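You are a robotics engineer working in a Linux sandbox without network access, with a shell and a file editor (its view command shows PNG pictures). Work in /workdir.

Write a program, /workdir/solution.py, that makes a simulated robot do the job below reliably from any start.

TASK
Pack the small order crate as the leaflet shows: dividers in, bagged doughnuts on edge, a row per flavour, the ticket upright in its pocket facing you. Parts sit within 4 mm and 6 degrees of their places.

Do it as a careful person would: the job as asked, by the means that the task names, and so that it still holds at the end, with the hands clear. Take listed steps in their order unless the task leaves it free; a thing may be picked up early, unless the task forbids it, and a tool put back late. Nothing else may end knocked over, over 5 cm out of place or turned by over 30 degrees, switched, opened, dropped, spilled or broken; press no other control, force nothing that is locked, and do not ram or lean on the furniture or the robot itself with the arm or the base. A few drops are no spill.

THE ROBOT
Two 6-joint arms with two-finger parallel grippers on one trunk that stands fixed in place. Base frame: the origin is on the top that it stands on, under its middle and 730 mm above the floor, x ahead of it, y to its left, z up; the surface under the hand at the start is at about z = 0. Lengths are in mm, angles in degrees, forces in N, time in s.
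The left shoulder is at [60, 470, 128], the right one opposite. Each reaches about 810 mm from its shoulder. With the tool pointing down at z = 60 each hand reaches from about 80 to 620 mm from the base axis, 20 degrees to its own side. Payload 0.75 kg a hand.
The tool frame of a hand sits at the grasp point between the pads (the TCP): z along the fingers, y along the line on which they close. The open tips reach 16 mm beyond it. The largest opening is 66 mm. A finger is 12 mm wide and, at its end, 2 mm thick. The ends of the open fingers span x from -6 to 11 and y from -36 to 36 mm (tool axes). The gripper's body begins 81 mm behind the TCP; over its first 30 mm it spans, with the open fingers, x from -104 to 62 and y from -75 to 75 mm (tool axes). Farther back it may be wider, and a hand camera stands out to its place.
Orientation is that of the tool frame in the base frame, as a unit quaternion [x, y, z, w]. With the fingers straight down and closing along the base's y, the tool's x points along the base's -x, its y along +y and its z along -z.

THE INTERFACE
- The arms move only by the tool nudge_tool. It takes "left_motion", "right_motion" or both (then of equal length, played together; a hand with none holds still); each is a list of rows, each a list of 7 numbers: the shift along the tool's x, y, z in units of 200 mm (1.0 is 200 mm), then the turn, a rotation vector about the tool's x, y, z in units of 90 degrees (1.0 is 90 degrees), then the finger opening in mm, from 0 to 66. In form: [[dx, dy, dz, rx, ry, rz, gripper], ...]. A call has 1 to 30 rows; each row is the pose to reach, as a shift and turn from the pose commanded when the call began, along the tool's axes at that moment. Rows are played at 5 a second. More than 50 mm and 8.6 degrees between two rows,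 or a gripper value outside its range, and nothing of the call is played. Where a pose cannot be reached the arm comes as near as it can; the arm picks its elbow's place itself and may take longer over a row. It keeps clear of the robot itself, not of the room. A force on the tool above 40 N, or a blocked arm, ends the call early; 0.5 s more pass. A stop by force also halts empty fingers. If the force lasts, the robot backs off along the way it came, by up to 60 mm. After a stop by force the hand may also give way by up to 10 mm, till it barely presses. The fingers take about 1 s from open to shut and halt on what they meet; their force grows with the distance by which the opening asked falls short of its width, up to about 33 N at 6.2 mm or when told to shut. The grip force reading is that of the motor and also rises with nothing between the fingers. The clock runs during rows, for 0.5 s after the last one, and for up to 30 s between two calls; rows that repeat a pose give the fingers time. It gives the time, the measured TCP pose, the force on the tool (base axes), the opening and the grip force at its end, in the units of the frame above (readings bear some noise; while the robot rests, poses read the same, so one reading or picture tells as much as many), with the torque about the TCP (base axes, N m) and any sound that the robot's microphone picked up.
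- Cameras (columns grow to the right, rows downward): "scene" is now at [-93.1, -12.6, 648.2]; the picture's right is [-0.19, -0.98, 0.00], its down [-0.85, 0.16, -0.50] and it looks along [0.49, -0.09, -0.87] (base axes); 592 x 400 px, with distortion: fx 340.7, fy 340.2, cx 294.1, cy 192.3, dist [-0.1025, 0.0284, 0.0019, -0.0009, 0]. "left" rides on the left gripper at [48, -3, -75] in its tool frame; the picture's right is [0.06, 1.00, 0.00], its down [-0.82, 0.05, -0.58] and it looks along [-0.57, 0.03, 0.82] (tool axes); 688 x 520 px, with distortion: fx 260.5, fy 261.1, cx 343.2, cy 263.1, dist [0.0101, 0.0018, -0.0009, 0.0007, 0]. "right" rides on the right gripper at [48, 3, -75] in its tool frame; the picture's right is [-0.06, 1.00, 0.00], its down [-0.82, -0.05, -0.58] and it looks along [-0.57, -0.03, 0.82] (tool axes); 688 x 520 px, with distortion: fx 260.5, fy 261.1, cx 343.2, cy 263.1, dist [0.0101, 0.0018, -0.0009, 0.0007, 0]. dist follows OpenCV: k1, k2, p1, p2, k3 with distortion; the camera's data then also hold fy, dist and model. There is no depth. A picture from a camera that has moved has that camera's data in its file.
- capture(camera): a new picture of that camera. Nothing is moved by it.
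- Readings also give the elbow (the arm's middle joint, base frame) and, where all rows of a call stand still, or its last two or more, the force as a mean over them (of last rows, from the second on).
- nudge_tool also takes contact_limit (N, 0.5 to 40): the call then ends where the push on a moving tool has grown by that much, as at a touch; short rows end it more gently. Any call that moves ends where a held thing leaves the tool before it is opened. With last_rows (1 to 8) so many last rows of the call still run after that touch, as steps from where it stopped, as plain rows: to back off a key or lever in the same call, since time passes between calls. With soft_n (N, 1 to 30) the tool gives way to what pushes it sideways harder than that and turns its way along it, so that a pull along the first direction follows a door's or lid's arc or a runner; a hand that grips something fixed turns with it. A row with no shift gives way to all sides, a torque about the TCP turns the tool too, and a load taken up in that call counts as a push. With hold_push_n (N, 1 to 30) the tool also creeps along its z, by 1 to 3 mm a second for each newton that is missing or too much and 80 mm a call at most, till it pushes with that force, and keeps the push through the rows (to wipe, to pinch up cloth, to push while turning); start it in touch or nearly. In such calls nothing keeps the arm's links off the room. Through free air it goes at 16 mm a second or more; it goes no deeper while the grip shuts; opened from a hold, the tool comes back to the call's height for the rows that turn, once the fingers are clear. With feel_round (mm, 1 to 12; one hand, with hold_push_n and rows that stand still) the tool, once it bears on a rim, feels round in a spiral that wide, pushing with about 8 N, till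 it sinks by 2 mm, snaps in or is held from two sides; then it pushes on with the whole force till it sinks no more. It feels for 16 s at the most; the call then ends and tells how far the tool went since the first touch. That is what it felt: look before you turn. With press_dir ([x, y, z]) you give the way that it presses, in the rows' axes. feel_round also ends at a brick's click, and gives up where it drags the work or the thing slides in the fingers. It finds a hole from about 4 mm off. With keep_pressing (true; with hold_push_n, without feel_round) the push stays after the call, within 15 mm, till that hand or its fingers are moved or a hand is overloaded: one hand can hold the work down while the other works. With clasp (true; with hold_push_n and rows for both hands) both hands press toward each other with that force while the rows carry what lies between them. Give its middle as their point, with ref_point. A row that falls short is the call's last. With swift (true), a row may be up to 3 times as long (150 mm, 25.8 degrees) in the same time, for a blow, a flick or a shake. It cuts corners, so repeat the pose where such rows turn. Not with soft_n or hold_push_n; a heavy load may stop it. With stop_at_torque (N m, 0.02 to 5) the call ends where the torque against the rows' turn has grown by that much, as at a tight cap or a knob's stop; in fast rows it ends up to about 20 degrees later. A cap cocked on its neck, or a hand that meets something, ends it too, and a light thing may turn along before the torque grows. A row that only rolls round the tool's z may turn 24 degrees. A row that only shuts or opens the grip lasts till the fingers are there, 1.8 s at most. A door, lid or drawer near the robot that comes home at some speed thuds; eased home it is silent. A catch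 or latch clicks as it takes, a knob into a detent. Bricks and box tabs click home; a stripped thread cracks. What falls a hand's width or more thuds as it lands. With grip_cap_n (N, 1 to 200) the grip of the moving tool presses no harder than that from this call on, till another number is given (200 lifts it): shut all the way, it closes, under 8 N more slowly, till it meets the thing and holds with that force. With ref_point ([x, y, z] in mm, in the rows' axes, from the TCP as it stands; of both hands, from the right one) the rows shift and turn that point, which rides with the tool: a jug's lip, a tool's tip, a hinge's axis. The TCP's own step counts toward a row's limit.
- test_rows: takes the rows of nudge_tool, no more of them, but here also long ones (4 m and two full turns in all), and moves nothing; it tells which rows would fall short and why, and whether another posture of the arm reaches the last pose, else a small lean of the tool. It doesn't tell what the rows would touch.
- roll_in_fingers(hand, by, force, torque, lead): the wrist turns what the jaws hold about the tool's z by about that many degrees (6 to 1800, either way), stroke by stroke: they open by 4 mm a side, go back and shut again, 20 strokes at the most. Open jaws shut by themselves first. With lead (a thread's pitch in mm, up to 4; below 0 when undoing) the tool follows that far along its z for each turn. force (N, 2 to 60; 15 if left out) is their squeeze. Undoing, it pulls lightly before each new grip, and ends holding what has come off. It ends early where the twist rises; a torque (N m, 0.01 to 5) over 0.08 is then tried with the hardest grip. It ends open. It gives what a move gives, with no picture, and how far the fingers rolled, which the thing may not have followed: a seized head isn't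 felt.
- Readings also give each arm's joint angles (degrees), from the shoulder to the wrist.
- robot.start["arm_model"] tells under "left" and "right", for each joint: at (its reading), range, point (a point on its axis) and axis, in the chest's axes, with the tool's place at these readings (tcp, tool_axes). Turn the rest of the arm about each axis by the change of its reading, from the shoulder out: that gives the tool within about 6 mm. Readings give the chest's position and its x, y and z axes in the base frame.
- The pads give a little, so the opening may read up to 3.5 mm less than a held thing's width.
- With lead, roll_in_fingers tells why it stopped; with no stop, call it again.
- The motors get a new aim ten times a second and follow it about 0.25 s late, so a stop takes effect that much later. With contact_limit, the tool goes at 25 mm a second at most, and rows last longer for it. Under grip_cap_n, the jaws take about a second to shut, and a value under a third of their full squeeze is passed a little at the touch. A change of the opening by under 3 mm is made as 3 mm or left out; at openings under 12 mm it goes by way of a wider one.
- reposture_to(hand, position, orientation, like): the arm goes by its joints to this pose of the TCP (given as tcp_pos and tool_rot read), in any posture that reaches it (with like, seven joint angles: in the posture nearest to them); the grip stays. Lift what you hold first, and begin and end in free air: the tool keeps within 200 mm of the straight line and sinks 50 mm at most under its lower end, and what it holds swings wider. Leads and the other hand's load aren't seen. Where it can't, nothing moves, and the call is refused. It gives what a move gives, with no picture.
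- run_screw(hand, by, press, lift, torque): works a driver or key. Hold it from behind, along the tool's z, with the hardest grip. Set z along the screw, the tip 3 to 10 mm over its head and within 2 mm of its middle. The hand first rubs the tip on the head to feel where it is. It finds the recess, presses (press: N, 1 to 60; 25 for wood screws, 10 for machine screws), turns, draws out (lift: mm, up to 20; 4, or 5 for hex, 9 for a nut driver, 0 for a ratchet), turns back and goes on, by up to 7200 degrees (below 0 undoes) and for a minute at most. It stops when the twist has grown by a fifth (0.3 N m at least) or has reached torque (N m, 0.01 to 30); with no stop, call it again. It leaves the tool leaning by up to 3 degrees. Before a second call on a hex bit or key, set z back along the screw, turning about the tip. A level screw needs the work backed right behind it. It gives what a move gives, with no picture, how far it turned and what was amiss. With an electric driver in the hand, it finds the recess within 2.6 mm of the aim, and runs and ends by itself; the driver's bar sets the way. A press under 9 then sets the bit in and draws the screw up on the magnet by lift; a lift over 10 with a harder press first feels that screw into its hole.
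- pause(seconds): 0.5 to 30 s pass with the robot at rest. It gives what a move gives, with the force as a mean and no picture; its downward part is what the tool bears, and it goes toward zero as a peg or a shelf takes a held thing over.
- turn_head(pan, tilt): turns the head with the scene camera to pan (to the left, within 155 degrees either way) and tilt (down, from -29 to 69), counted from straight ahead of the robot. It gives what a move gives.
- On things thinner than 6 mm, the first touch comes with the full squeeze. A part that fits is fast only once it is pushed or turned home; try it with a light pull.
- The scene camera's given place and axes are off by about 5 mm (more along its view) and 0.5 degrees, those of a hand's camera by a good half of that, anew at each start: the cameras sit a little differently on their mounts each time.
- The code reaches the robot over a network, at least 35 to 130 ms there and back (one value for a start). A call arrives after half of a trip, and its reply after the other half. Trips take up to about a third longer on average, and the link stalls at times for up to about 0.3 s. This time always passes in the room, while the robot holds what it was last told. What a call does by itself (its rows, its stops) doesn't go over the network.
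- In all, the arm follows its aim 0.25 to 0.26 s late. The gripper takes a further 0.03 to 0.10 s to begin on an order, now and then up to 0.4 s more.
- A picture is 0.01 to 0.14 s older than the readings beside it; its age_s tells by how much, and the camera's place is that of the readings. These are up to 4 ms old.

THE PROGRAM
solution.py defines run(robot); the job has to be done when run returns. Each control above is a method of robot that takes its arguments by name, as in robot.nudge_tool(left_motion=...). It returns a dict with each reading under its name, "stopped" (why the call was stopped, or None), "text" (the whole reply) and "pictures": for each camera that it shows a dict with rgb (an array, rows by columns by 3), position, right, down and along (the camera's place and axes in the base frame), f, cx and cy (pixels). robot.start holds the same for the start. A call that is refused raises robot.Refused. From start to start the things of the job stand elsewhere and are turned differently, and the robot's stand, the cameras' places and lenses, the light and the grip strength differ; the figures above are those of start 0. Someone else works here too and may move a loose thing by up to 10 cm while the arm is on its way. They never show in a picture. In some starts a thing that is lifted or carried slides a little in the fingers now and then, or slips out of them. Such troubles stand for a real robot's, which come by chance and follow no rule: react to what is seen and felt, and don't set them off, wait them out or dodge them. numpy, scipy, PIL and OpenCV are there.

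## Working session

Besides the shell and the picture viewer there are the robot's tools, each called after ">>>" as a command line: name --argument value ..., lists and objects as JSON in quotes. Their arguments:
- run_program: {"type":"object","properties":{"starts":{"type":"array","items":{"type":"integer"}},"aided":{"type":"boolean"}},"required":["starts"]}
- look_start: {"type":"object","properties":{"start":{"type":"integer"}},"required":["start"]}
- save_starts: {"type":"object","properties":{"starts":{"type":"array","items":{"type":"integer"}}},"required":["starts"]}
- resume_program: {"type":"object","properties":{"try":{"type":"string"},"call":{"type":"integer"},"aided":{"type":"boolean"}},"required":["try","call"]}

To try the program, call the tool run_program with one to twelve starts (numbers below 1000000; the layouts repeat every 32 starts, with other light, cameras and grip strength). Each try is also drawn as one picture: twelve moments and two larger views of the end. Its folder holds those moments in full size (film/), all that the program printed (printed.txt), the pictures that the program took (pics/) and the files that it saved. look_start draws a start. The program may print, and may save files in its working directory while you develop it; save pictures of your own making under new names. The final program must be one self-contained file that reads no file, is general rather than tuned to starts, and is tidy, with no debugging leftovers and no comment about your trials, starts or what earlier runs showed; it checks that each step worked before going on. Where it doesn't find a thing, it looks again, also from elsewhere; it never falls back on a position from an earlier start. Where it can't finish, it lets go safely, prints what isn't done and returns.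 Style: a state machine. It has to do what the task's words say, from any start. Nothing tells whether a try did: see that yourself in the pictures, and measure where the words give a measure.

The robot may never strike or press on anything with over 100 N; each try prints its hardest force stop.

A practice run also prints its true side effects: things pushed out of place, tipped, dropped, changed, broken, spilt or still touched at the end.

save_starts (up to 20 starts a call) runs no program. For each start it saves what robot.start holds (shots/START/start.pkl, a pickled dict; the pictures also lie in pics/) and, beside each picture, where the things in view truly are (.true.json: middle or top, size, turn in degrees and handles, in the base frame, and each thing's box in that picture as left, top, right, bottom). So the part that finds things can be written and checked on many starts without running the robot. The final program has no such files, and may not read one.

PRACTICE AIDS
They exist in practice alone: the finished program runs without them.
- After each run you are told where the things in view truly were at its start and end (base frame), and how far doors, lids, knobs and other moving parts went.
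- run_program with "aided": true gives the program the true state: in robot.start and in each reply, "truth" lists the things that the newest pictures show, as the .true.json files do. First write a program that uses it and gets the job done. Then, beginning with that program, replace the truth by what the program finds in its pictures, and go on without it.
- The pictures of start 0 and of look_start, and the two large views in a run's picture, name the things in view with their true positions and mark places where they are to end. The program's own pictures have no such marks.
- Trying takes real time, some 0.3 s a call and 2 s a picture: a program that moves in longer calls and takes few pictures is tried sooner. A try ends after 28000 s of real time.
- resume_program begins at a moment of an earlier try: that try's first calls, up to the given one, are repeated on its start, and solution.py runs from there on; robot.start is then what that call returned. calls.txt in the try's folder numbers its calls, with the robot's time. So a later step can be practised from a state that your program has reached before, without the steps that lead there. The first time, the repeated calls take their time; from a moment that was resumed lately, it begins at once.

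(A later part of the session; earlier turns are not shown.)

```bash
('''    def on_table(self, side, kind, pose, hold):
        """The cost of taking a part up, or putting it down, outside the crate."""
        tool = pose @ hold.tool
        cost = self.strain_at(side, tool)
        return cost if cost > HOPELESS else cost + self.above(side, tool, rise_of(kind, pose), load_of(kind, hold.tool))[0]
''','''    def on_table(self, side, kind, pose, grip):
        """The cost of taking a part up, or putting it down, outside the crate."""
        tool = pose @ grip
        cost = self.strain_at(side, tool)
        if cost > HOPELESS or not within_limits(self.calibration.joints(side, shift(z=50) @ tool)):
            return np.inf
        return cost + self.above(side, tool, rise_of(kind, pose), load_of(kind, grip))[0]
'''),
('''    def takings(self, part, square):
        """The ways to take a part up, as plans with no goal yet."""
        plans = [Plan(hold.cost + self.on_table(side, part.kind, part.pose, hold)
                      + sum(cost for other, tried, cost in part.failed if other == side and tried is hold), side, part, hold, None, None)
                 for side, hold in product(SIDES, part.kind.holds) if hold.square or not square]
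        return [plan for plan in plans if plan.cost < HOPELESS]
''','''    def taking(self, side, part, hold):
        """A plan with no goal yet."""
        tool = part.pose @ hold.tool
        cost = hold.cost + sum(added for other, failed, added in self.failures
                               if other == side and (abs(tool - failed) < (0.14, 0.14, 0.14, 15)).all())
        if part.fallen:
            fingers = finger_balls({"grasp": 46, "scoop": 66, "drag": 20}[hold.state])
            fingers[:, :3] = np.maximum(apply(tool, fingers[:, :3]), (-np.inf, -np.inf, part.foot + 16))
            steepness = tilt_of(-tool[:3, 2])
            cost += (steepness / 40) ** 2 + (max(3 - self.room.clearance(fingers), 0) / 2) ** 2 if steepness < 55 else np.inf
        return Plan(cost + self.on_table(side, part.kind, part.pose, hold.tool) if cost < HOPELESS else np.inf, side, part, hold, None, None)

    def takings(self, part, holds):
        plans = (self.taking(side, part, hold) for side, hold in product(SIDES, holds))
        return [plan for plan in plans if plan.cost < HOPELESS]

    def square_takings(self, part):
        return self.takings(part, [hold for hold in part.kind.holds if hold.square])
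'''),
('''self.on_table(plan.side, plan.part.kind, goal, plan.hold), goal=goal)
                        for goal in (pose @ side for side in plan.part.kind.turns))

    def relay(self, part, place, crate):
        """The best way to put a part where an arm can take it on to its place."""
        firsts = [cheapest(plan for plan in self.takings(part, False) if plan.side == side) for side in SIDES]
''','''self.on_table(plan.side, plan.part.kind, goal, plan.hold.held), goal=goal)
                        for goal in (pose @ side @ plan.hold.rest for side in plan.part.kind.turns))

    def relay(self, takings, place, crate):
        """The best of these takings carried on to where an arm can take the part to its place."""
        firsts = [plan for side in SIDES for plan in sorted((plan for plan in takings if plan.side == side), key=lambda plan: plan.cost)[:2]]
'''),
('''product([plan for plan in firsts if plan.side], SIDES):''','''product(firsts, SIDES):'''),
('''stop = Part(part.kind, standing(''','''stop = Part(place.kind, standing('''),
('''[way for way in self.takings(stop, True) if way.side == second]''','''[way for way in self.square_takings(stop) if way.side == second]'''),
('''        takings = [self.takings(part, True) for part in parts]
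''','''        takings = [self.square_takings(part) for part in parts]
'''),
('''self.relay(parts[i], places[j], crate)''','''self.relay(self.takings(parts[i], DOUGHNUT_HOLDS), places[j], crate)'''),
('''    def turning(self, crate, tickets):''','''    def dragging(self, part, takings):
        """The best way to slide a flat doughnut to where it can be scooped."""
        first = cheapest(takings)
        space = signed_distance(self.room.heights > part.foot + LOW + 2)
        rim = apply(part.pose, [(33 * x, 0, 33 * z) for x, z in product((-1, -0.5, 0, 0.5, 1), repeat=2)])
        least = min(space[tuple(cells_of(rim).T)].min() - 2, 4)
        bare = GRID[self.room.heights == 0]
        scoops, plans = [hold for hold in FALLEN_HOLDS if hold.state == "scoop"], []
        for angle in range(0, 360 * (first.cost < HOPELESS), 30):
            for length in range(20, 150, 20):
                step = turn(2, angle) @ shift(x=length) @ turn(2, -angle)
                goal = step @ part.pose
                off_table = ((goal[:3, 3] < bare.min(0) + 60) | (goal[:3, 3] > bare.max(0) - 60))[:2].any()
                if off_table or space[tuple(cells_of(apply(step, rim)).T)].min() < least:
                    break
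                onward = cheapest(self.takings(Part(part.kind, goal), scoops)).cost
                cost = first.cost + length / 60 + self.strain_at(first.side, goal @ first.hold.tool) + onward
                plans.append(first._replace(cost=cost, goal=goal))
        return cheapest(plans)

    def righting(self, part, place, crate):
        """The best next move toward standing a fallen doughnut up."""
        takings = self.takings(part, FALLEN_HOLDS)
        lifts = [plan for plan in takings if plan.hold.state != "drag"]
        drag = self.dragging(part, [plan for plan in takings if plan.hold.state == "drag"])
        return drag if drag.cost < cheapest(lifts).cost else self.relay(lifts, place, crate)

    def turning(self, crate, tickets):'''),
('''takings, plans = self.takings(crate, True), []''','''takings, plans = self.square_takings(crate), []'''),
('''self.takings(ticket, True)]''','''self.square_takings(ticket)]'''))
# ---- arm
sub('p7',('''        if not within_limits(path[-1]):
            raise Trouble(f"the {self.side} arm cannot reach there")
        poses, runs = [], np.zeros(6)
        for joints in path:
''','''        poses, runs = [], np.zeros(6)
        for joints in np.clip(path, JOINT_LOW, JOINT_HIGH):
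'''),
('''    def allows(self, tools):''','''    def stroke(self, way, push):
        """Presses down on what is under the fingers and, keeping the push, goes this way along the table."""
        start = self.calibration.tool(self.side, self.goal)
        shares = np.r_[np.zeros(5), np.linspace(0, 1, 14), np.ones(11)]
        self.follow([self.calibration.joints(self.side, frame(way * share) @ start) for share in shares],
                    free=False, hold_push_n=push, press_dir=(-self.command[2, :3]).tolist())
        self.command = None

    def allows(self, tools):'''))
# ---- job
sub('p8',('''PATIENCE = 8 ''','''PATIENCE = 10'''),('MOST_PLANS = 70','MOST_PLANS = 100'),
('''        self.packed, self.seatings = [], Counter()
''','''        self.suspects, self.lost_at = [], None
        self.packed, self.seatings, self.failures = [], Counter(), []
'''),
('''    def bodies(self, without=None):
        loose = [(part.kind.body, part.pose) for part in [self.crate] + self.parts if part is not without and part.pose is not None]
        packed = [(place.kind.body, self.crate.pose @ place.pose) for place in self.packed]
        return loose + packed + [(TRAY, tray) for tray in self.trays] + list(self.holders.values())
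''','''    def things(self, without=None):
        """The kind and the pose of the crate and of each part, loose or packed."""
        loose = [(part.kind, part.pose) for part in [self.crate] + self.parts if part is not without and part.pose is not None]
        return loose + [(place.kind, self.crate.pose @ place.pose) for place in self.packed]

    def doughnuts(self):
        return [pose for kind, pose in self.things() if kind.name in FLAVOURS]

    def bodies(self, without=None):
        pieces = [(piece, pose) for kind, pose in self.things(without) for piece in kind.pieces]
        return pieces + [(TRAY, tray) for tray in self.trays] + list(self.holders.values())
'''),
('''Room(self.clutter, self.bodies(without)))''','''Room(self.clutter, self.bodies(without)), self.failures)'''),
('''    def holding(self):
        kind = self.plan.part.kind
        return kind.width / 2 - 0.7 < self.arm.width < kind.width + 6

    def distrust_hold(self, cost):
        self.plan.part.failed.append((self.plan.side, self.plan.hold, cost))
''','''    def missing(self):
        """The flavours of which fewer doughnuts are known than are wanted."""
        return [name for name in FLAVOURS if sum(part.kind.name == name for part in self.parts) < self.wanted(name)]

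    def holding(self):
        kind = self.plan.part.kind
        return kind.width / 2 - 0.7 < self.arm.width < kind.width + (18 if self.plan.hold.state == "scoop" else 6)

    def distrust_hold(self, cost):
        self.failures.append((self.plan.side, self.plan.part.pose @ self.plan.hold.tool, cost))

    def lose_track(self, pose):
        """Forgets the doughnut of the plan, which is to be sought about this pose."""
        self.parts.remove(self.plan.part)
        self.lost_at = pose[:3, 3]
        self.suspects = [self.lost_at]
'''),
('''        if found.score < 0.15:
''','''        if found.score < (0.15 if part.fallen else 0.22):
'''),
('''        kind, mount = self.plan.part.kind, self.calibration.mount(view.camera)
''','''        kind, mount = self.plan.part.kind, self.calibration.mount(view.camera)
        if not self.holding():
            raise Trouble(f"the {kind.name} has left the fingers")
'''),
('''        self.follow_grip(view)
        if not self.holding():
            raise Trouble(f"the {kind.name} has left the fingers")
''','''        self.follow_grip(view)
'''),
('''                self.packed.remove(place)
                raise Trouble(f"{place.name} is not in its place")''','''                self.packed.remove(place)
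                self.lost_at = seats[best][:3, 3]
                raise Trouble(f"{place.name} is not in its place")'''),
('''    def map_table(self):
        """Finds the loose things in the views, and how high the rest may be."""
        self.views = [self.calibration.correct(view) for view in self.views]
        before, self.parts = self.parts, []
        packed = [self.crate.pose @ place.pose for place in self.packed]
        self.trays = self.spot(0, 160, [], find_trays, self.crate.pose)
        for flavour in FLAVOURS:
            for pose in self.spot(self.wanted(flavour), 35, packed, find_doughnuts, flavour):
                raised = covers(self.crate.kind.body, self.crate.pose, pose) or any(covers(TRAY, tray, pose) for tray in self.trays)
                self.parts.append(Part(KINDS[flavour], upright(pose, 36 + TRAY[0, 2] * raised)))
''','''    def spot_doughnuts(self, before, packed):
        """Finds the doughnuts that stand where they stood `before`; one that seems new is only suspected."""
        self.suspects = []
        for flavour in FLAVOURS:
            for pose in self.spot(self.wanted(flavour), 35, packed, find_doughnuts, flavour):
                same = [old for old in before if old.kind.name == flavour and gap(old.pose, pose) < 18]
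                if same or not before or flavour == "blueberry":
                    raised = any(covers(TRAY, tray, pose) for tray in self.trays)
                    self.parts += same[:1] or [Part(KINDS[flavour], upright(pose, 36 + TRAY[0, 2] * raised))]
                else:
                    self.suspects.append(pose[:3, 3])
        self.parts += [old for old in before if old.fallen and old not in self.parts]
        for view in self.views:
            if view.camera == "scene":
                mark_strays(view, self.doughnuts())
                self.suspects += [spot for spot in blobs(view, "stray", 35, 400, 9000) if self.clutter[tuple(cells_of(spot))] < 140]
        if self.lost_at is not None:
            self.suspects.sort(key=lambda spot: norm((spot - self.lost_at)[:2]))
            self.suspects.insert(sum(norm((spot - self.lost_at)[:2]) < 170 for spot in self.suspects), self.lost_at)
        self.suspects = [found.pose[:3, 3] for found in distinct([Fit(frame(spot), None, -k, 0) for k, spot in enumerate(self.suspects)], 45)][:5]

    def map_table(self):
        """Finds the loose things in the views, and how high the rest may be."""
        self.views = [self.calibration.correct(view) for view in self.views]
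        before, self.parts = self.parts, []
        packed = [self.crate.pose @ place.pose for place in self.packed]
        self.trays = self.spot(0, 160, [], find_trays, self.crate.pose)
        self.spot_doughnuts(before, packed)
'''),
('''        for part in self.parts:
            part.failed = [way for old in before if old.kind is part.kind and gap(old.pose, part.pose) < 18 for way in old.failed]
        self.clutter = clutter_of(self.views, self.bodies())
''','''        self.clutter = np.minimum(clutter_of(self.views, self.bodies()), self.clutter if before else np.inf)
'''),
('''    def withdraw(self, rise):
        """Goes straight up from between things, then on to the height for carrying."""
        start = self.calibration.tool(self.plan.side, self.arm.goal)
        self.arm.glide(shift(z=35) @ start, 5, free=False)
        self.arm.glide(self.above(start, rise), 12)

    def view_crate(self, side, tilt=0, roll=0):
        """Takes a view in which a hand's camera has the whole crate before it."""
        middle = apply(self.crate.pose, 40 * Z)
        way, planner = middle - SHOULDERS[side], self.planner()
        base = frame(middle) @ turn(2, np.arctan2(way[1], way[0]) / RAD) @ turn(0, tilt)
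        poses = [(lean, base @ turn(1, -lean) @ DOWN @ turn(2, roll) @ shift(25, 0, -190)) for lean in range(-10, 65, 5)]
        self.go_to(side, min(poses, key=lambda pair: (pair[0] / 30) ** 2 + planner.strain_at(side, pair[1]))[1])
        return self.look(side)
''','''    def withdraw(self, rise, way=Z):
        """Goes straight out from between things, then on to the height for carrying."""
        start = frame(35 * way) @ self.calibration.tool(self.plan.side, self.arm.goal)
        self.arm.glide(start, 5, free=False)
        high = self.planner().above(self.plan.side, start, rise - 35 * way[2], self.load)[1]
        self.arm.glide(shift(z=rise - 35 * way[2]) @ start if high is None else high, 12)

    def view_of(self, side, middle, distance, tilt, lean, roll):
        """Takes a view of a point with a hand that is, as far as it can be, tilted across its arm and leant along it."""
        way, planner = middle - SHOULDERS[side], self.planner()
        base = frame(middle) @ turn(2, np.arctan2(way[1], way[0]) / RAD)
        poses = [(((leant - lean) / 30) ** 2 + 3 * (1 - share), base @ turn(0, tilt * share) @ turn(1, -leant) @ DOWN @ turn(2, roll) @ shift(25, 0, -distance))
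                 for leant in range(-20, 65, 5) for share in (1, 0.5, 0)]
        self.go_to(side, min(poses, key=lambda pair: pair[0] + planner.strain_at(side, pair[1]))[1])
        return self.look(side)

    def view_crate(self, side, tilt=0, roll=0):
        return self.view_of(side, apply(self.crate.pose, 40 * Z), 190, tilt, 0, roll)
'''),
('''thoroughly=self.troubles > 1''','''thoroughly=self.troubles > 2'''),
('''            return self.choose_for_held(places)
        if not''','''            return self.choose_for_held(places)
        if self.suspects and self.missing():
            return "examine"
        if not'''),
('''            parts = [part for part in self.parts if part.kind is places[0].kind]
            if not parts:
                raise Trouble(f"no {places[0].kind.name} is in sight")
            plan = self.planner().next_move(parts, places, self.crate.pose)
''','''            plan = self.choose_part(places)
'''),
('''    def choose_for_held(self, places):
        """Packs what is in the hand if it can; else it goes back to where it stood."""
''','''    def choose_part(self, places):
        """What lies loose in the crate comes first, then a fallen doughnut unless it is hard to get at."""
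        kind, crate = places[0].kind, self.crate.pose
        parts = [part for part in self.parts if part.kind is kind or part.fallen and self.wanted(part.kind.name)]
        if not parts:
            raise Trouble(f"no {kind.name} is in sight")
        inside = [part for part in parts if covers(self.crate.kind.body, crate, part.pose)]
        parts = inside[:1] or parts
        places = [place for place in places if all(gap(part.pose, crate @ place.pose) > 45 for part in inside[1:])] or places
        plan = cheapest(self.planner(part).righting(part, next(place for place in PLACES if place.kind is part.kind), crate)
                        for part in parts if part.fallen)
        standing_parts = [part for part in parts if not part.fallen]
        if plan.cost > 4 * RELAY_COST and standing_parts:
            move = self.planner().next_move(standing_parts, places, crate)
            return move if move.cost < HOPELESS else plan
        return plan

    def choose_for_held(self, places):
        """Packs what is in the hand if it can; else it goes on to its stop, or back to where it stood."""
'''),
('''        self.distrust_hold(4)
        self.plan = self.plan._replace(goal=held.part.pose, place=None)
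        return "set_down"
''','''        if self.plan.place:
            self.distrust_hold(4)
            self.plan = self.plan._replace(goal=held.part.pose, place=None)
        return "set_down"

    def examine(self):
        """Looks closely, from three sides, where a missing doughnut is suspected."""
        near = np.r_[self.suspects.pop(0)[:2], 50]
        side = min(SIDES, key=lambda side: abs(norm((near - SHOULDERS[side])[:2]) - 340))
        self.arms[side].opening = 66
        views = [self.view_of(side, near, 170, tilt, lean, 0) for tilt, lean in ((25, 15), (0, -15), (-25, 15))]
        fits = {flavour: find_fallen(views, flavour, near, self.doughnuts()) for flavour in self.missing()}
        flavour = max(fits, key=lambda name: fits[name].score)
        note(self, "examine", None, (views, flavour, near, self.doughnuts(), fits[flavour]))
        if fits[flavour].score > 0.2:
            self.parts.append(Part(KINDS[flavour], settled(fits[flavour].pose)))
        return "choose"
'''),
('''        if gap(before, part.pose) > 20 or abs(between(before, part.pose)[5]) > 12:
            return "choose"
        if not self.arm.allows([shift(z=height) @ part.pose @ hold.tool for height in (50, 25, -2)]):
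            self.distrust_hold(HOPELESS)
            return "choose"
        return "grasp"
''','''        if gap(before, part.pose) > 20 or norm(between(before, part.pose)[3:]) > 12:
            return "choose"
        tools = [shift(z=height) @ part.pose @ hold.tool for height in (50, 25, -2)]
        if not all(within_limits(self.calibration.joints(self.plan.side, tool)) for tool in tools) or not self.arm.allows(tools):
            self.distrust_hold(HOPELESS)
            return "choose"
        return hold.state
'''),
('''        tips = apply(part.pose @ hold.tool, [(PINCH[0], side * (part.kind.opening / 2 + 6), -4) for side in (-1, 1)])
        if self.planner(part).room.clearance(np.c_[tips, (6, 6)]) < 6:
''','''        tips = apply(part.pose @ hold.tool, [(PINCH[0], side * (part.kind.opening / 2 + 6), -4) for side in (-1, 1)])
        up = unit(Z - part.pose[2, 1] * part.pose[:3, 1])
        if self.planner(part).room.clearance(np.c_[tips, (6, 6)]) < 6:
'''),
('''arm.glide(shift(z=25) @ part.pose @ hold.tool @ shift(z=-25), 12)''','''arm.glide(frame(25 * up) @ part.pose @ hold.tool @ shift(z=-25), 12)'''),
('''arm.settle(shift(z=30 + 10 * (part is self.crate)) @ part.pose''','''arm.settle(frame((30 + 10 * (part is self.crate)) * up) @ part.pose'''),
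('''        part.failed.pop()
''','''        self.failures.pop()
'''),
('''        if part.kind.name in FLAVOURS:
            view''','''        if part.kind.name in FLAVOURS and hold.square:
            view'''),
('''    def set_down(self):''','''    def scoop(self):
        """Tips a flat doughnut up: one finger presses on its far half and goes on, till the other has it from below."""
        part, hold, arm = self.plan.part, self.plan.hold, self.arm
        arm.opening = 66
        arm.glide(shift(z=35) @ part.pose @ hold.tool, 12)
        self.follow_part(part, 2, 3)
        self.distrust_hold(1)
        start = part.pose @ hold.tool
        arm.settle(start)
        arm.stroke(30 * unit(start[:3, 2] * (1, 1, 0)), 4)
        note(self, "stroke", None, change_of(inv(start) @ arm.tool))
        arm.grip(0, 5)
        note(self, "scoop", None, arm.width)
        if not self.holding():
            arm.grip(66)
            self.withdraw(rise_of(part.kind, part.pose), unit(Z - start[:3, 2]))
            self.lose_track(part.pose)
            return "choose"
        corners_apart = 2 * norm(DOUGHNUT_PIECES[0][-1, 1:])
        askew = (np.arccos(part.kind.width / corners_apart) - np.arccos(arm.width / corners_apart)) / RAD
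        self.grip = hold.held @ turn(0, askew * np.sign(start[2, 1])) @ shift(z=12 * (askew < 8))
        self.withdraw(rise_of(part.kind, part.pose))
        return "set_down"

    def drag(self):
        """Slides a flat doughnut along with the fingertips."""
        part, hold, arm = self.plan.part, self.plan.hold, self.arm
        arm.opening = 20
        arm.glide(shift(z=35) @ part.pose @ hold.tool, 12)
        self.distrust_hold(2)
        arm.settle(part.pose @ hold.tool)
        arm.stroke((self.plan.goal - part.pose)[:3, 3], 5)
        arm.rest()
        self.withdraw(rise_of(part.kind, part.pose))
        self.lose_track(self.plan.goal)
        return "choose"

    def set_down(self):'''),
('''        part.pose = upright(arm.tool @ inv(self.grip), goal[2, 3])
        arm.grip(part.kind.opening)
        self.grip = None
        self.withdraw(rise_of(part.kind, goal))
        if part is self.crate:
''','''        righted, part.pose = part.fallen, levelled(arm.tool @ inv(self.grip), goal)
        arm.grip(66 if righted else part.kind.opening)
        self.grip = None
        self.withdraw(rise_of(part.kind, goal), unit(Z - righted * arm.tool[:3, 2]))
        if righted:
            self.lose_track(part.pose)
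        if part is self.crate:
'''),
('''            if self.grip is not None and not self.holding():
                self.grip = None
''','''            dropped = self.grip is not None and not self.holding()
            if dropped:
                self.grip = None
            if self.grip is None and self.plan.part in self.parts and self.plan.part.kind.name in FLAVOURS:
                self.lose_track(arm.tool if dropped else self.plan.part.pose)
'''),
('''                self.withdraw(max(170 - arm.tool[2, 3], 40))
''','''                self.withdraw(max(170 - arm.tool[2, 3], 40))
            if self.grip is None:
                self.plan = NO_PLAN
'''),
('''            self.plan = self.plan._replace(goal=self.plan.part.pose, place=None)
            self.set_down()''','''            if self.plan.place:
                self.plan = self.plan._replace(goal=self.plan.part.pose, place=None)
            self.set_down()'''))
sub('x_dev.py',('''    elif what == "reference": pass
''','''    elif what == "reference": pass
    elif what == "examine":
        views, flavour, near, known, f = value
        LOG.append(("examine", job.robot.n, [(v.pose, v.doubt) for v in views], flavour, near, known, tuple(f)))
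        say(tag, flavour, near[:2], "score %.2f share %.2f" % (f.score, f.share), f.pose is not None and (f.pose[:3, 3], f.pose[2, :3] * 100, lying(job, flavour, f.pose)))
    elif what == "scoop": say(tag, value)
'''),
('''def note(job''','''def lying(job, name, pose):
    T = [t for t in job.robot.truth or [] if name + " doughnut" in t["name"]]
    if not T: return ""
    t = min(T, key=lambda t: norm(t["centre"] - pose[:3, 3])); return "TRUE %s tilt %s yaw %s" % (np.array(t["centre"]), t["tilt"], t["yaw"])
def note(job'''),
('''value.hold.square, "cost''','''value.hold.square, value.hold.state, "rest %d" % value.hold.rest[2, 2], "cost'''),
('''say(tag, "trays",''','''say(tag, "suspects", [s[:2] for s in job.suspects], "trays",'''),
('''job.total > 7 or job.troubles > 3''','''job.total > 16 or job.troubles > 5'''))
E
python build.py x_dev.py && python -c "
import ast;ast.parse(open('/workdir/solution.py').read())"; cat t_plan.py; cat x_drop1.py
```

```text
from dev import *
from lay import things
import sys
from multiprocessing import Pool
def desc(p):
    if p.side is None: return 'NONE'
    T=p.hold.tool;lean=np.degrees(np.arctan2(T[2,0],-T[2,2]))*-1
    return '%s%d%s%s'%(p.side[0],round(lean),'' if p.hold.square else 't','' if p.place else '>')+('(%.0f)'%p.cost if p.cost>2.5 else '')
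def world(s):
    v=View('scene',pic(f'shots/{s}/pics/000_scene.png'),Balance());c=find_crate(v);T=things(s)
    B=[(KINDS['crate'].body,c)]+[(TRAY,f.pose) for f in find_trays(v,c)]+[(DIVIDER,f.pose) for f in find_dividers(v,2)[:2]]+[(TICKET,f.pose) for f in find_tickets(v)[:1]]
    B+=[(TICKET_BLOCK,p) for b,p in B if b is TICKET]+[(DIVIDER_HOLDER,p@shift(y=20)) for b,p in B if b is DIVIDER][:1]
    B+=[(DOUGHNUT,f.pose) for fl in FLAVOURS for f in find_doughnuts(v,fl)]
    C=clutter_of([v],B);C[:,260:]=np.minimum(C[:,260:],np.where(GRID[:,260:,0]<200,10,np.where(GRID[:,260:,0]<400,30,130)))
    return C,[(b,p) for b,p in B if b is TRAY or b is TICKET_BLOCK or b is DIVIDER_HOLDER],T
def one(s):
    C,B,T=W[s];P=[];t0=time.time()
    for t in T:
        n=t['name'];k=[k for k in KINDS if k+' doughnut' in n or n.endswith(k)]
        if k and k[0]=='crate': crate=standing(*t['centre'][:2],0,t['yaw'])@shift(y=-3.5)
        elif k: P.append(Part(KINDS[k[0]],standing(*t['centre'],t['yaw']+90*(k[0]=='divider'))))
    o='%2d'%s
    if abs(yaw_of(crate)+90)>20: crate=standing(260,np.mean([p[1,3] for b,p in B if b is TRAY]) if sum(b is TRAY for b,p in B)==2 else -50,0,-90);o+='*'
    cal=Calibration({});done=[]
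    for step in STEPS:
        step=list(step);o+=' |'
        for _ in range(7):
            if not step: break
            pl=Planner(cal,Room(C,B+[(p.kind.body,p.pose) for p in P]+[(box(125,100,0,80),crate)]))
            plan=pl.next_move([p for p in P if p.kind is step[0].kind],step,crate);o+=' '+desc(plan)
            if plan.side is None: break
            if plan.cost>5: o+='@%d,%d'%(*plan.part.pose[:2,3],)
            if plan.place: P.remove(plan.part);step=[q for q in step if q is not plan.place]
            else: plan.part.pose=plan.goal
    return o+' %.0fs'%(time.time()-t0)
if not os.path.exists('world.pkl'):
    with Pool(2) as p: W=p.map(world,range(32))
    pickle.dump([(C,[({8:0}.get(0,[k for k in('TRAY','TICKET_BLOCK','DIVIDER_HOLDER') if np.array_equal(globals()[k],b)][0]),p) for b,p in B],T) for C,B,T in W],open('world.pkl','wb'))
W=[(C,[(globals()[k],p) for k,p in B],T) for C,B,T in pickle.load(open('world.pkl','rb'))]
if __name__=='__main__':
    with Pool(2) as p: print('\n'.join(p.map(one,list(map(int,sys.argv[1:])) or range(32))))
def _run(robot):
    job, st = Job(robot), "start"
    def until(st, *ends):
        while st not in ends: st = getattr(job, st)()
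        return st
    until(st, "choose")
    n = 0
    while len(job.packed) < 11 and n < 22:
        n += 1
        try:
            st = until("choose", "approach")
        except Trouble as t:
            job.packed.append(job.open_places()[0]); continue
        drop = job.plan.part.kind.name in FLAVOURS and job.plan.place and RND.random() < 0.75
        job.arm.drop = RND.uniform(0.2, 2) if drop else None
        try: until(st, "choose")
        except Trouble as t:
            job.arm.drop = None; name = job.plan.part.kind.name; job.recover(); job.survey()
            for _ in (0, 1):
                robot.turn_head(pan=0, tilt=60); job.look("scene")
                print(job.robot.n, str(t)[:20], name, [(t["centre"], t["yaw"], t["tilt"]) for t in robot.truth if name in t["name"] and (t["tilt"] > 3 or t["centre"][2] > 42)]); break
        job.arm.drop = None
```

```bash
cd /workdir && ls && wc -l parts/*.py && cat build.py && cat parts/p1*.py parts/p2*.py
```

```text
__pycache__
_all.py
build.py
cal.pkl
campose.pkl
cfit.py
cfit2.py
cfit3.py
cfit4.py
dev.py
devlib.py
dn.pkl
fr.py
geo.py
kin.py
lay.py
mont.py
parts
parts_v1
pics
plotlay.py
poses0.pkl
poses1.pkl
poses2.pkl
rep.py
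runs
shots
solution.py
start0
sub.py
t_51.py
t_acc.py
t_arm.py
t_cal.py
t_cal2.py
t_cal3.py
t_crate.py
t_div.py
t_dn0.py
t_dn1.py
t_dn2.py
t_dn3.py
t_dn4.py
t_dn5.py
t_dv0.py
t_ekf.py
t_fing.py
t_fr.py
t_glob.py
t_gr.py
t_h2.py
t_held.py
t_n.py
t_o.py
t_pics.py
t_plan.py
t_probe.py
t_rep.py
t_room.py
t_sc.sh
t_scene.py
t_scene2.py
t_seat.py
t_slide.py
t_tk.py
t_top.py
t_tr.py
t_wall.py
t_wide.py
t_wide2.py
topv.py
tri.py
world.pkl
x_arm.py
x_dev.py
x_drop.py
x_drop1.py
x_flat.py
x_flat_pinch.py
x_probe.py
x_scoop.py
zoom.py
  102 parts/p1_geometry.py
  109 parts/p2_kinematics.py
  247 parts/p3_vision.py
  163 parts/p4_shapes.py
  211 parts/p5_search.py
  374 parts/p6_plan.py
  161 parts/p7_arm.py
  606 parts/p8_job.py
 1973 total
import glob,sys,re
def source(skip=()):
    return ''.join(open(f).read() for f in sorted(glob.glob('/workdir/parts/p*.py')) if not any(k in f for k in skip))
if __name__=='__main__':
    s=source()
    if sys.argv[1:]:
        s=s.replace('            print(f"Trouble in the state {state}: {trouble}.")\n','')
        s+=''.join(open(f).read() for f in sys.argv[1:])
    else: s=re.sub(r'(?m)^ +note\(.*\n','',s)
    open('/workdir/solution.py','w').write(s.rstrip()+'\n')
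"""Packs the small order crate: dividers, three rows of doughnuts, the ticket.

Lengths are in mm and angles in degrees. A pose is a 4x4 matrix, and a small change of
a pose is a 6-vector (shift, rotation vector) in the axes of that pose.
"""
from collections import Counter, namedtuple
from contextlib import suppress
from functools import cached_property
from itertools import product

import cv2
import numpy as np
from scipy.optimize import linear_sum_assignment
from scipy.spatial.transform import Rotation

# ---------------------------------------------------------------------------- geometry

X, Y, Z = np.eye(3)
RAD = np.pi / 180
inv = np.linalg.inv
norm = np.linalg.norm


def frame(position=(0, 0, 0), axes=np.eye(3)):
    pose = np.eye(4)
    pose[:3, :3], pose[:3, 3] = axes, position
    return pose


def shift(x=0.0, y=0.0, z=0.0):
    return frame((x, y, z))


def turn(axis, angle):
    """A turn about the x (0), y (1) or z (2) axis."""
    pose = np.eye(4)
    i, j = (axis + 1) % 3, (axis + 2) % 3
    pose[i, i] = pose[j, j] = np.cos(angle * RAD)
    pose[j, i] = np.sin(angle * RAD)
    pose[i, j] = -pose[j, i]
    return pose


def standing(x, y, z, yaw):
    return shift(x, y, z) @ turn(2, yaw)


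def yaw_of(pose):
    return np.arctan2(pose[1, 0], pose[0, 0]) / RAD


def levelled(pose, like):
    """A pose with the height and the tilt of another."""
    return standing(*pose[:2, 3], like[2, 3], yaw_of(pose @ inv(like))) @ frame(axes=like[:3, :3])


def tilt_of(direction):
    """The angle from straight up."""
    return np.arccos(np.clip(direction[2], -1, 1)) / RAD


def wrap(angle, period=360):
    return (angle + period / 2) % period - period / 2


def apply(pose, points):
    return np.asarray(points, float) @ pose[:3, :3].T + pose[:3, 3]


def moved(change):
    return frame(change[:3], cv2.Rodrigues(np.asarray(change[3:], float) * RAD)[0])


def change_of(pose):
    return np.r_[pose[:3, 3], Rotation.from_matrix(pose[:3, :3]).as_rotvec(degrees=True)]


def between(a, b):
    return change_of(inv(a) @ b)


def carry(pose):
    """The matrix that takes small changes from the axes of `pose` to those it is given in."""
    axes, matrix = pose[:3, :3], np.zeros((6, 6))
    matrix[:3, :3] = matrix[3:, 3:] = axes
    matrix[:3, 3:] = np.cross(pose[:3, 3], axes.T).T * RAD
    return matrix


def spread(*sigmas):
    return np.diag(np.square(sigmas, dtype=float))


def ramp(value, low, high):
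    """0 at `low`, 1 at `high`, clipped beyond."""
    return np.clip((value - low) / (high - low), 0, 1)


def unit(vectors):
    return vectors / (norm(vectors, axis=-1, keepdims=True) + 1e-9)


# ---------------------------------------------------------------------------- the arms' geometry

SIDES = ("left", "right")
SHOULDERS = {"left": np.array([60.0, 470, 128]), "right": np.array([60.0, -470, 128])}
UPPER_ARM, FOREARM, HAND = np.array([59.55, 0, 300]), 300.0, 199.7
JOINT_LOW = np.array([-170, -99, 20, -170, 12, -170])
JOINT_HIGH = np.array([170, 66, 172, 170, 122, 170])
DOWN = turn(1, 180)


def links(side, joints):
    """The frames of the shoulder, the elbow, the wrist and the tool."""
    shoulder = frame(SHOULDERS[side]) @ turn(2, joints[0]) @ turn(1, joints[1])
    elbow = shoulder @ frame(UPPER_ARM) @ turn(1, joints[2])
    wrist = elbow @ shift(z=FOREARM) @ turn(2, joints[3]) @ turn(1, joints[4])
    return shoulder, elbow, wrist, wrist @ turn(2, joints[5]) @ shift(z=HAND)


def tool_at(side, joints):
    return links(side, joints)[-1]


def joints_at(side, tool):
    """The elbow-up posture for a pose of the tool; the arm is stretched where that is too far."""
    wrist = tool[:3, 3] - HAND * tool[:3, 2] - SHOULDERS[side]
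    upper, kink = norm(UPPER_ARM), np.arctan2(UPPER_ARM[0], UPPER_ARM[2])
    bend = np.arccos(np.clip((wrist @ wrist - upper ** 2 - FOREARM ** 2) / (2 * upper * FOREARM), -1, 1))
    lean = np.arctan2(norm(wrist[:2]), wrist[2]) - np.arctan2(FOREARM * np.sin(bend), upper + FOREARM * np.cos(bend))
    waist, shoulder, elbow = np.array([np.arctan2(wrist[1], wrist[0]), lean - kink, bend + kink]) / RAD
    rest = (turn(2, waist) @ turn(1, shoulder + elbow)).T @ tool
    hand = np.arctan2(rest[1, 2], rest[0, 2]), np.arccos(np.clip(rest[2, 2], -1, 1)), np.arctan2(rest[2, 1], -rest[2, 0])
    return np.r_[waist, shoulder, elbow, np.array(hand) / RAD]


def within_limits(joints):
    return bool(((joints > JOINT_LOW) & (joints < JOINT_HIGH)).all())


def reading_of(reply, side):
    return frame(reply[f"{side}_tcp_pos"], Rotation.from_quat(reply[f"{side}_tool_rot"]).as_matrix())


class Calibration:
    """A Kalman filter over what the readings leave out, and over the crate's place.

    For each arm it holds the error of its foot, of its joints' zeros and of its camera's mount,
    and for the head that of its camera's mount.
    """
    ARM = [1.5, 1.5, 1.5, 0.35, 0.35, 0.1, 1.2, 0.5, 0.7, 3.0, 1.0, 2.5, 2.0, 2.3, 3.3, 0.2, 0.2, 0.2]
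    FOOT, ZEROS, MOUNT = slice(0, 6), slice(6, 12), slice(12, 18)
    HEAD, CRATE = slice(36, 42), slice(42, 45)
    UNMODELLED = spread(0.6, 0.6, 0.6, 0.13, 0.13, 0.13)

    def __init__(self, mounts):
        self.mounts = mounts
        self.state = np.zeros(45)
        self.doubt = spread(*self.ARM, *self.ARM, 3.5, 3.5, 7, 0.55, 0.55, 0.5, 1, 1, 1)

    def part(self, side, which):
        return self.state[18 * SIDES.index(side):][which]

    def tool(self, side, joints):
        return moved(self.part(side, self.FOOT)) @ tool_at(side, joints + self.part(side, self.ZEROS))

    def joints(self, side, tool):
        return joints_at(side, inv(moved(self.part(side, self.FOOT))) @ tool) - self.part(side, self.ZEROS)

    def mount(self, side):
        return self.mounts[side] @ moved(self.part(side, self.MOUNT))

    def camera(self, view):
        if view.camera == "scene":
            return view.stated @ moved(self.state[self.HEAD])
        joints = joints_at(view.camera, view.stated @ inv(self.mounts[view.camera]))
        return self.tool(view.camera, joints) @ self.mount(view.camera)

    def correct(self, view):
        view.pose, view.doubt, _ = self.expect(lambda: self.camera(view), self.UNMODELLED)
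        return view

    def crate(self):
        x, y, yaw = self.state[self.CRATE]
        return standing(x, y, 0, yaw)

    def set_crate(self, pose, sigma, sigma_yaw):
        self.state[self.CRATE] = *pose[:2, 3], yaw_of(pose)
        self.doubt[self.CRATE, :] = self.doubt[:, self.CRATE] = 0
        self.loosen_crate(sigma, sigma_yaw)

    def loosen_crate(self, sigma, sigma_yaw):
        self.doubt[self.CRATE, self.CRATE] += spread(sigma, sigma, sigma_yaw)

    def expect(self, model, noise):
        """The pose that `model` gives for the present state, its doubt, and its slopes over the state."""
        pose, slopes = model(), np.zeros((6, len(self.state)))
        for k in range(len(self.state)):
            self.state[k] += 0.01
            slopes[:, k] = between(pose, model()) / 0.01
            self.state[k] -= 0.01
        return pose, slopes @ self.doubt @ slopes.T + noise, slopes

    def learn(self, expected, seen):
        """Takes in a fit that began from what `expect` gave."""
        pose, doubt, slopes = expected
        gain = self.doubt @ slopes.T @ inv(doubt)
        self.state += gain @ between(pose, seen.pose)
        self.doubt -= gain @ (doubt - seen.doubt) @ gain.T
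```

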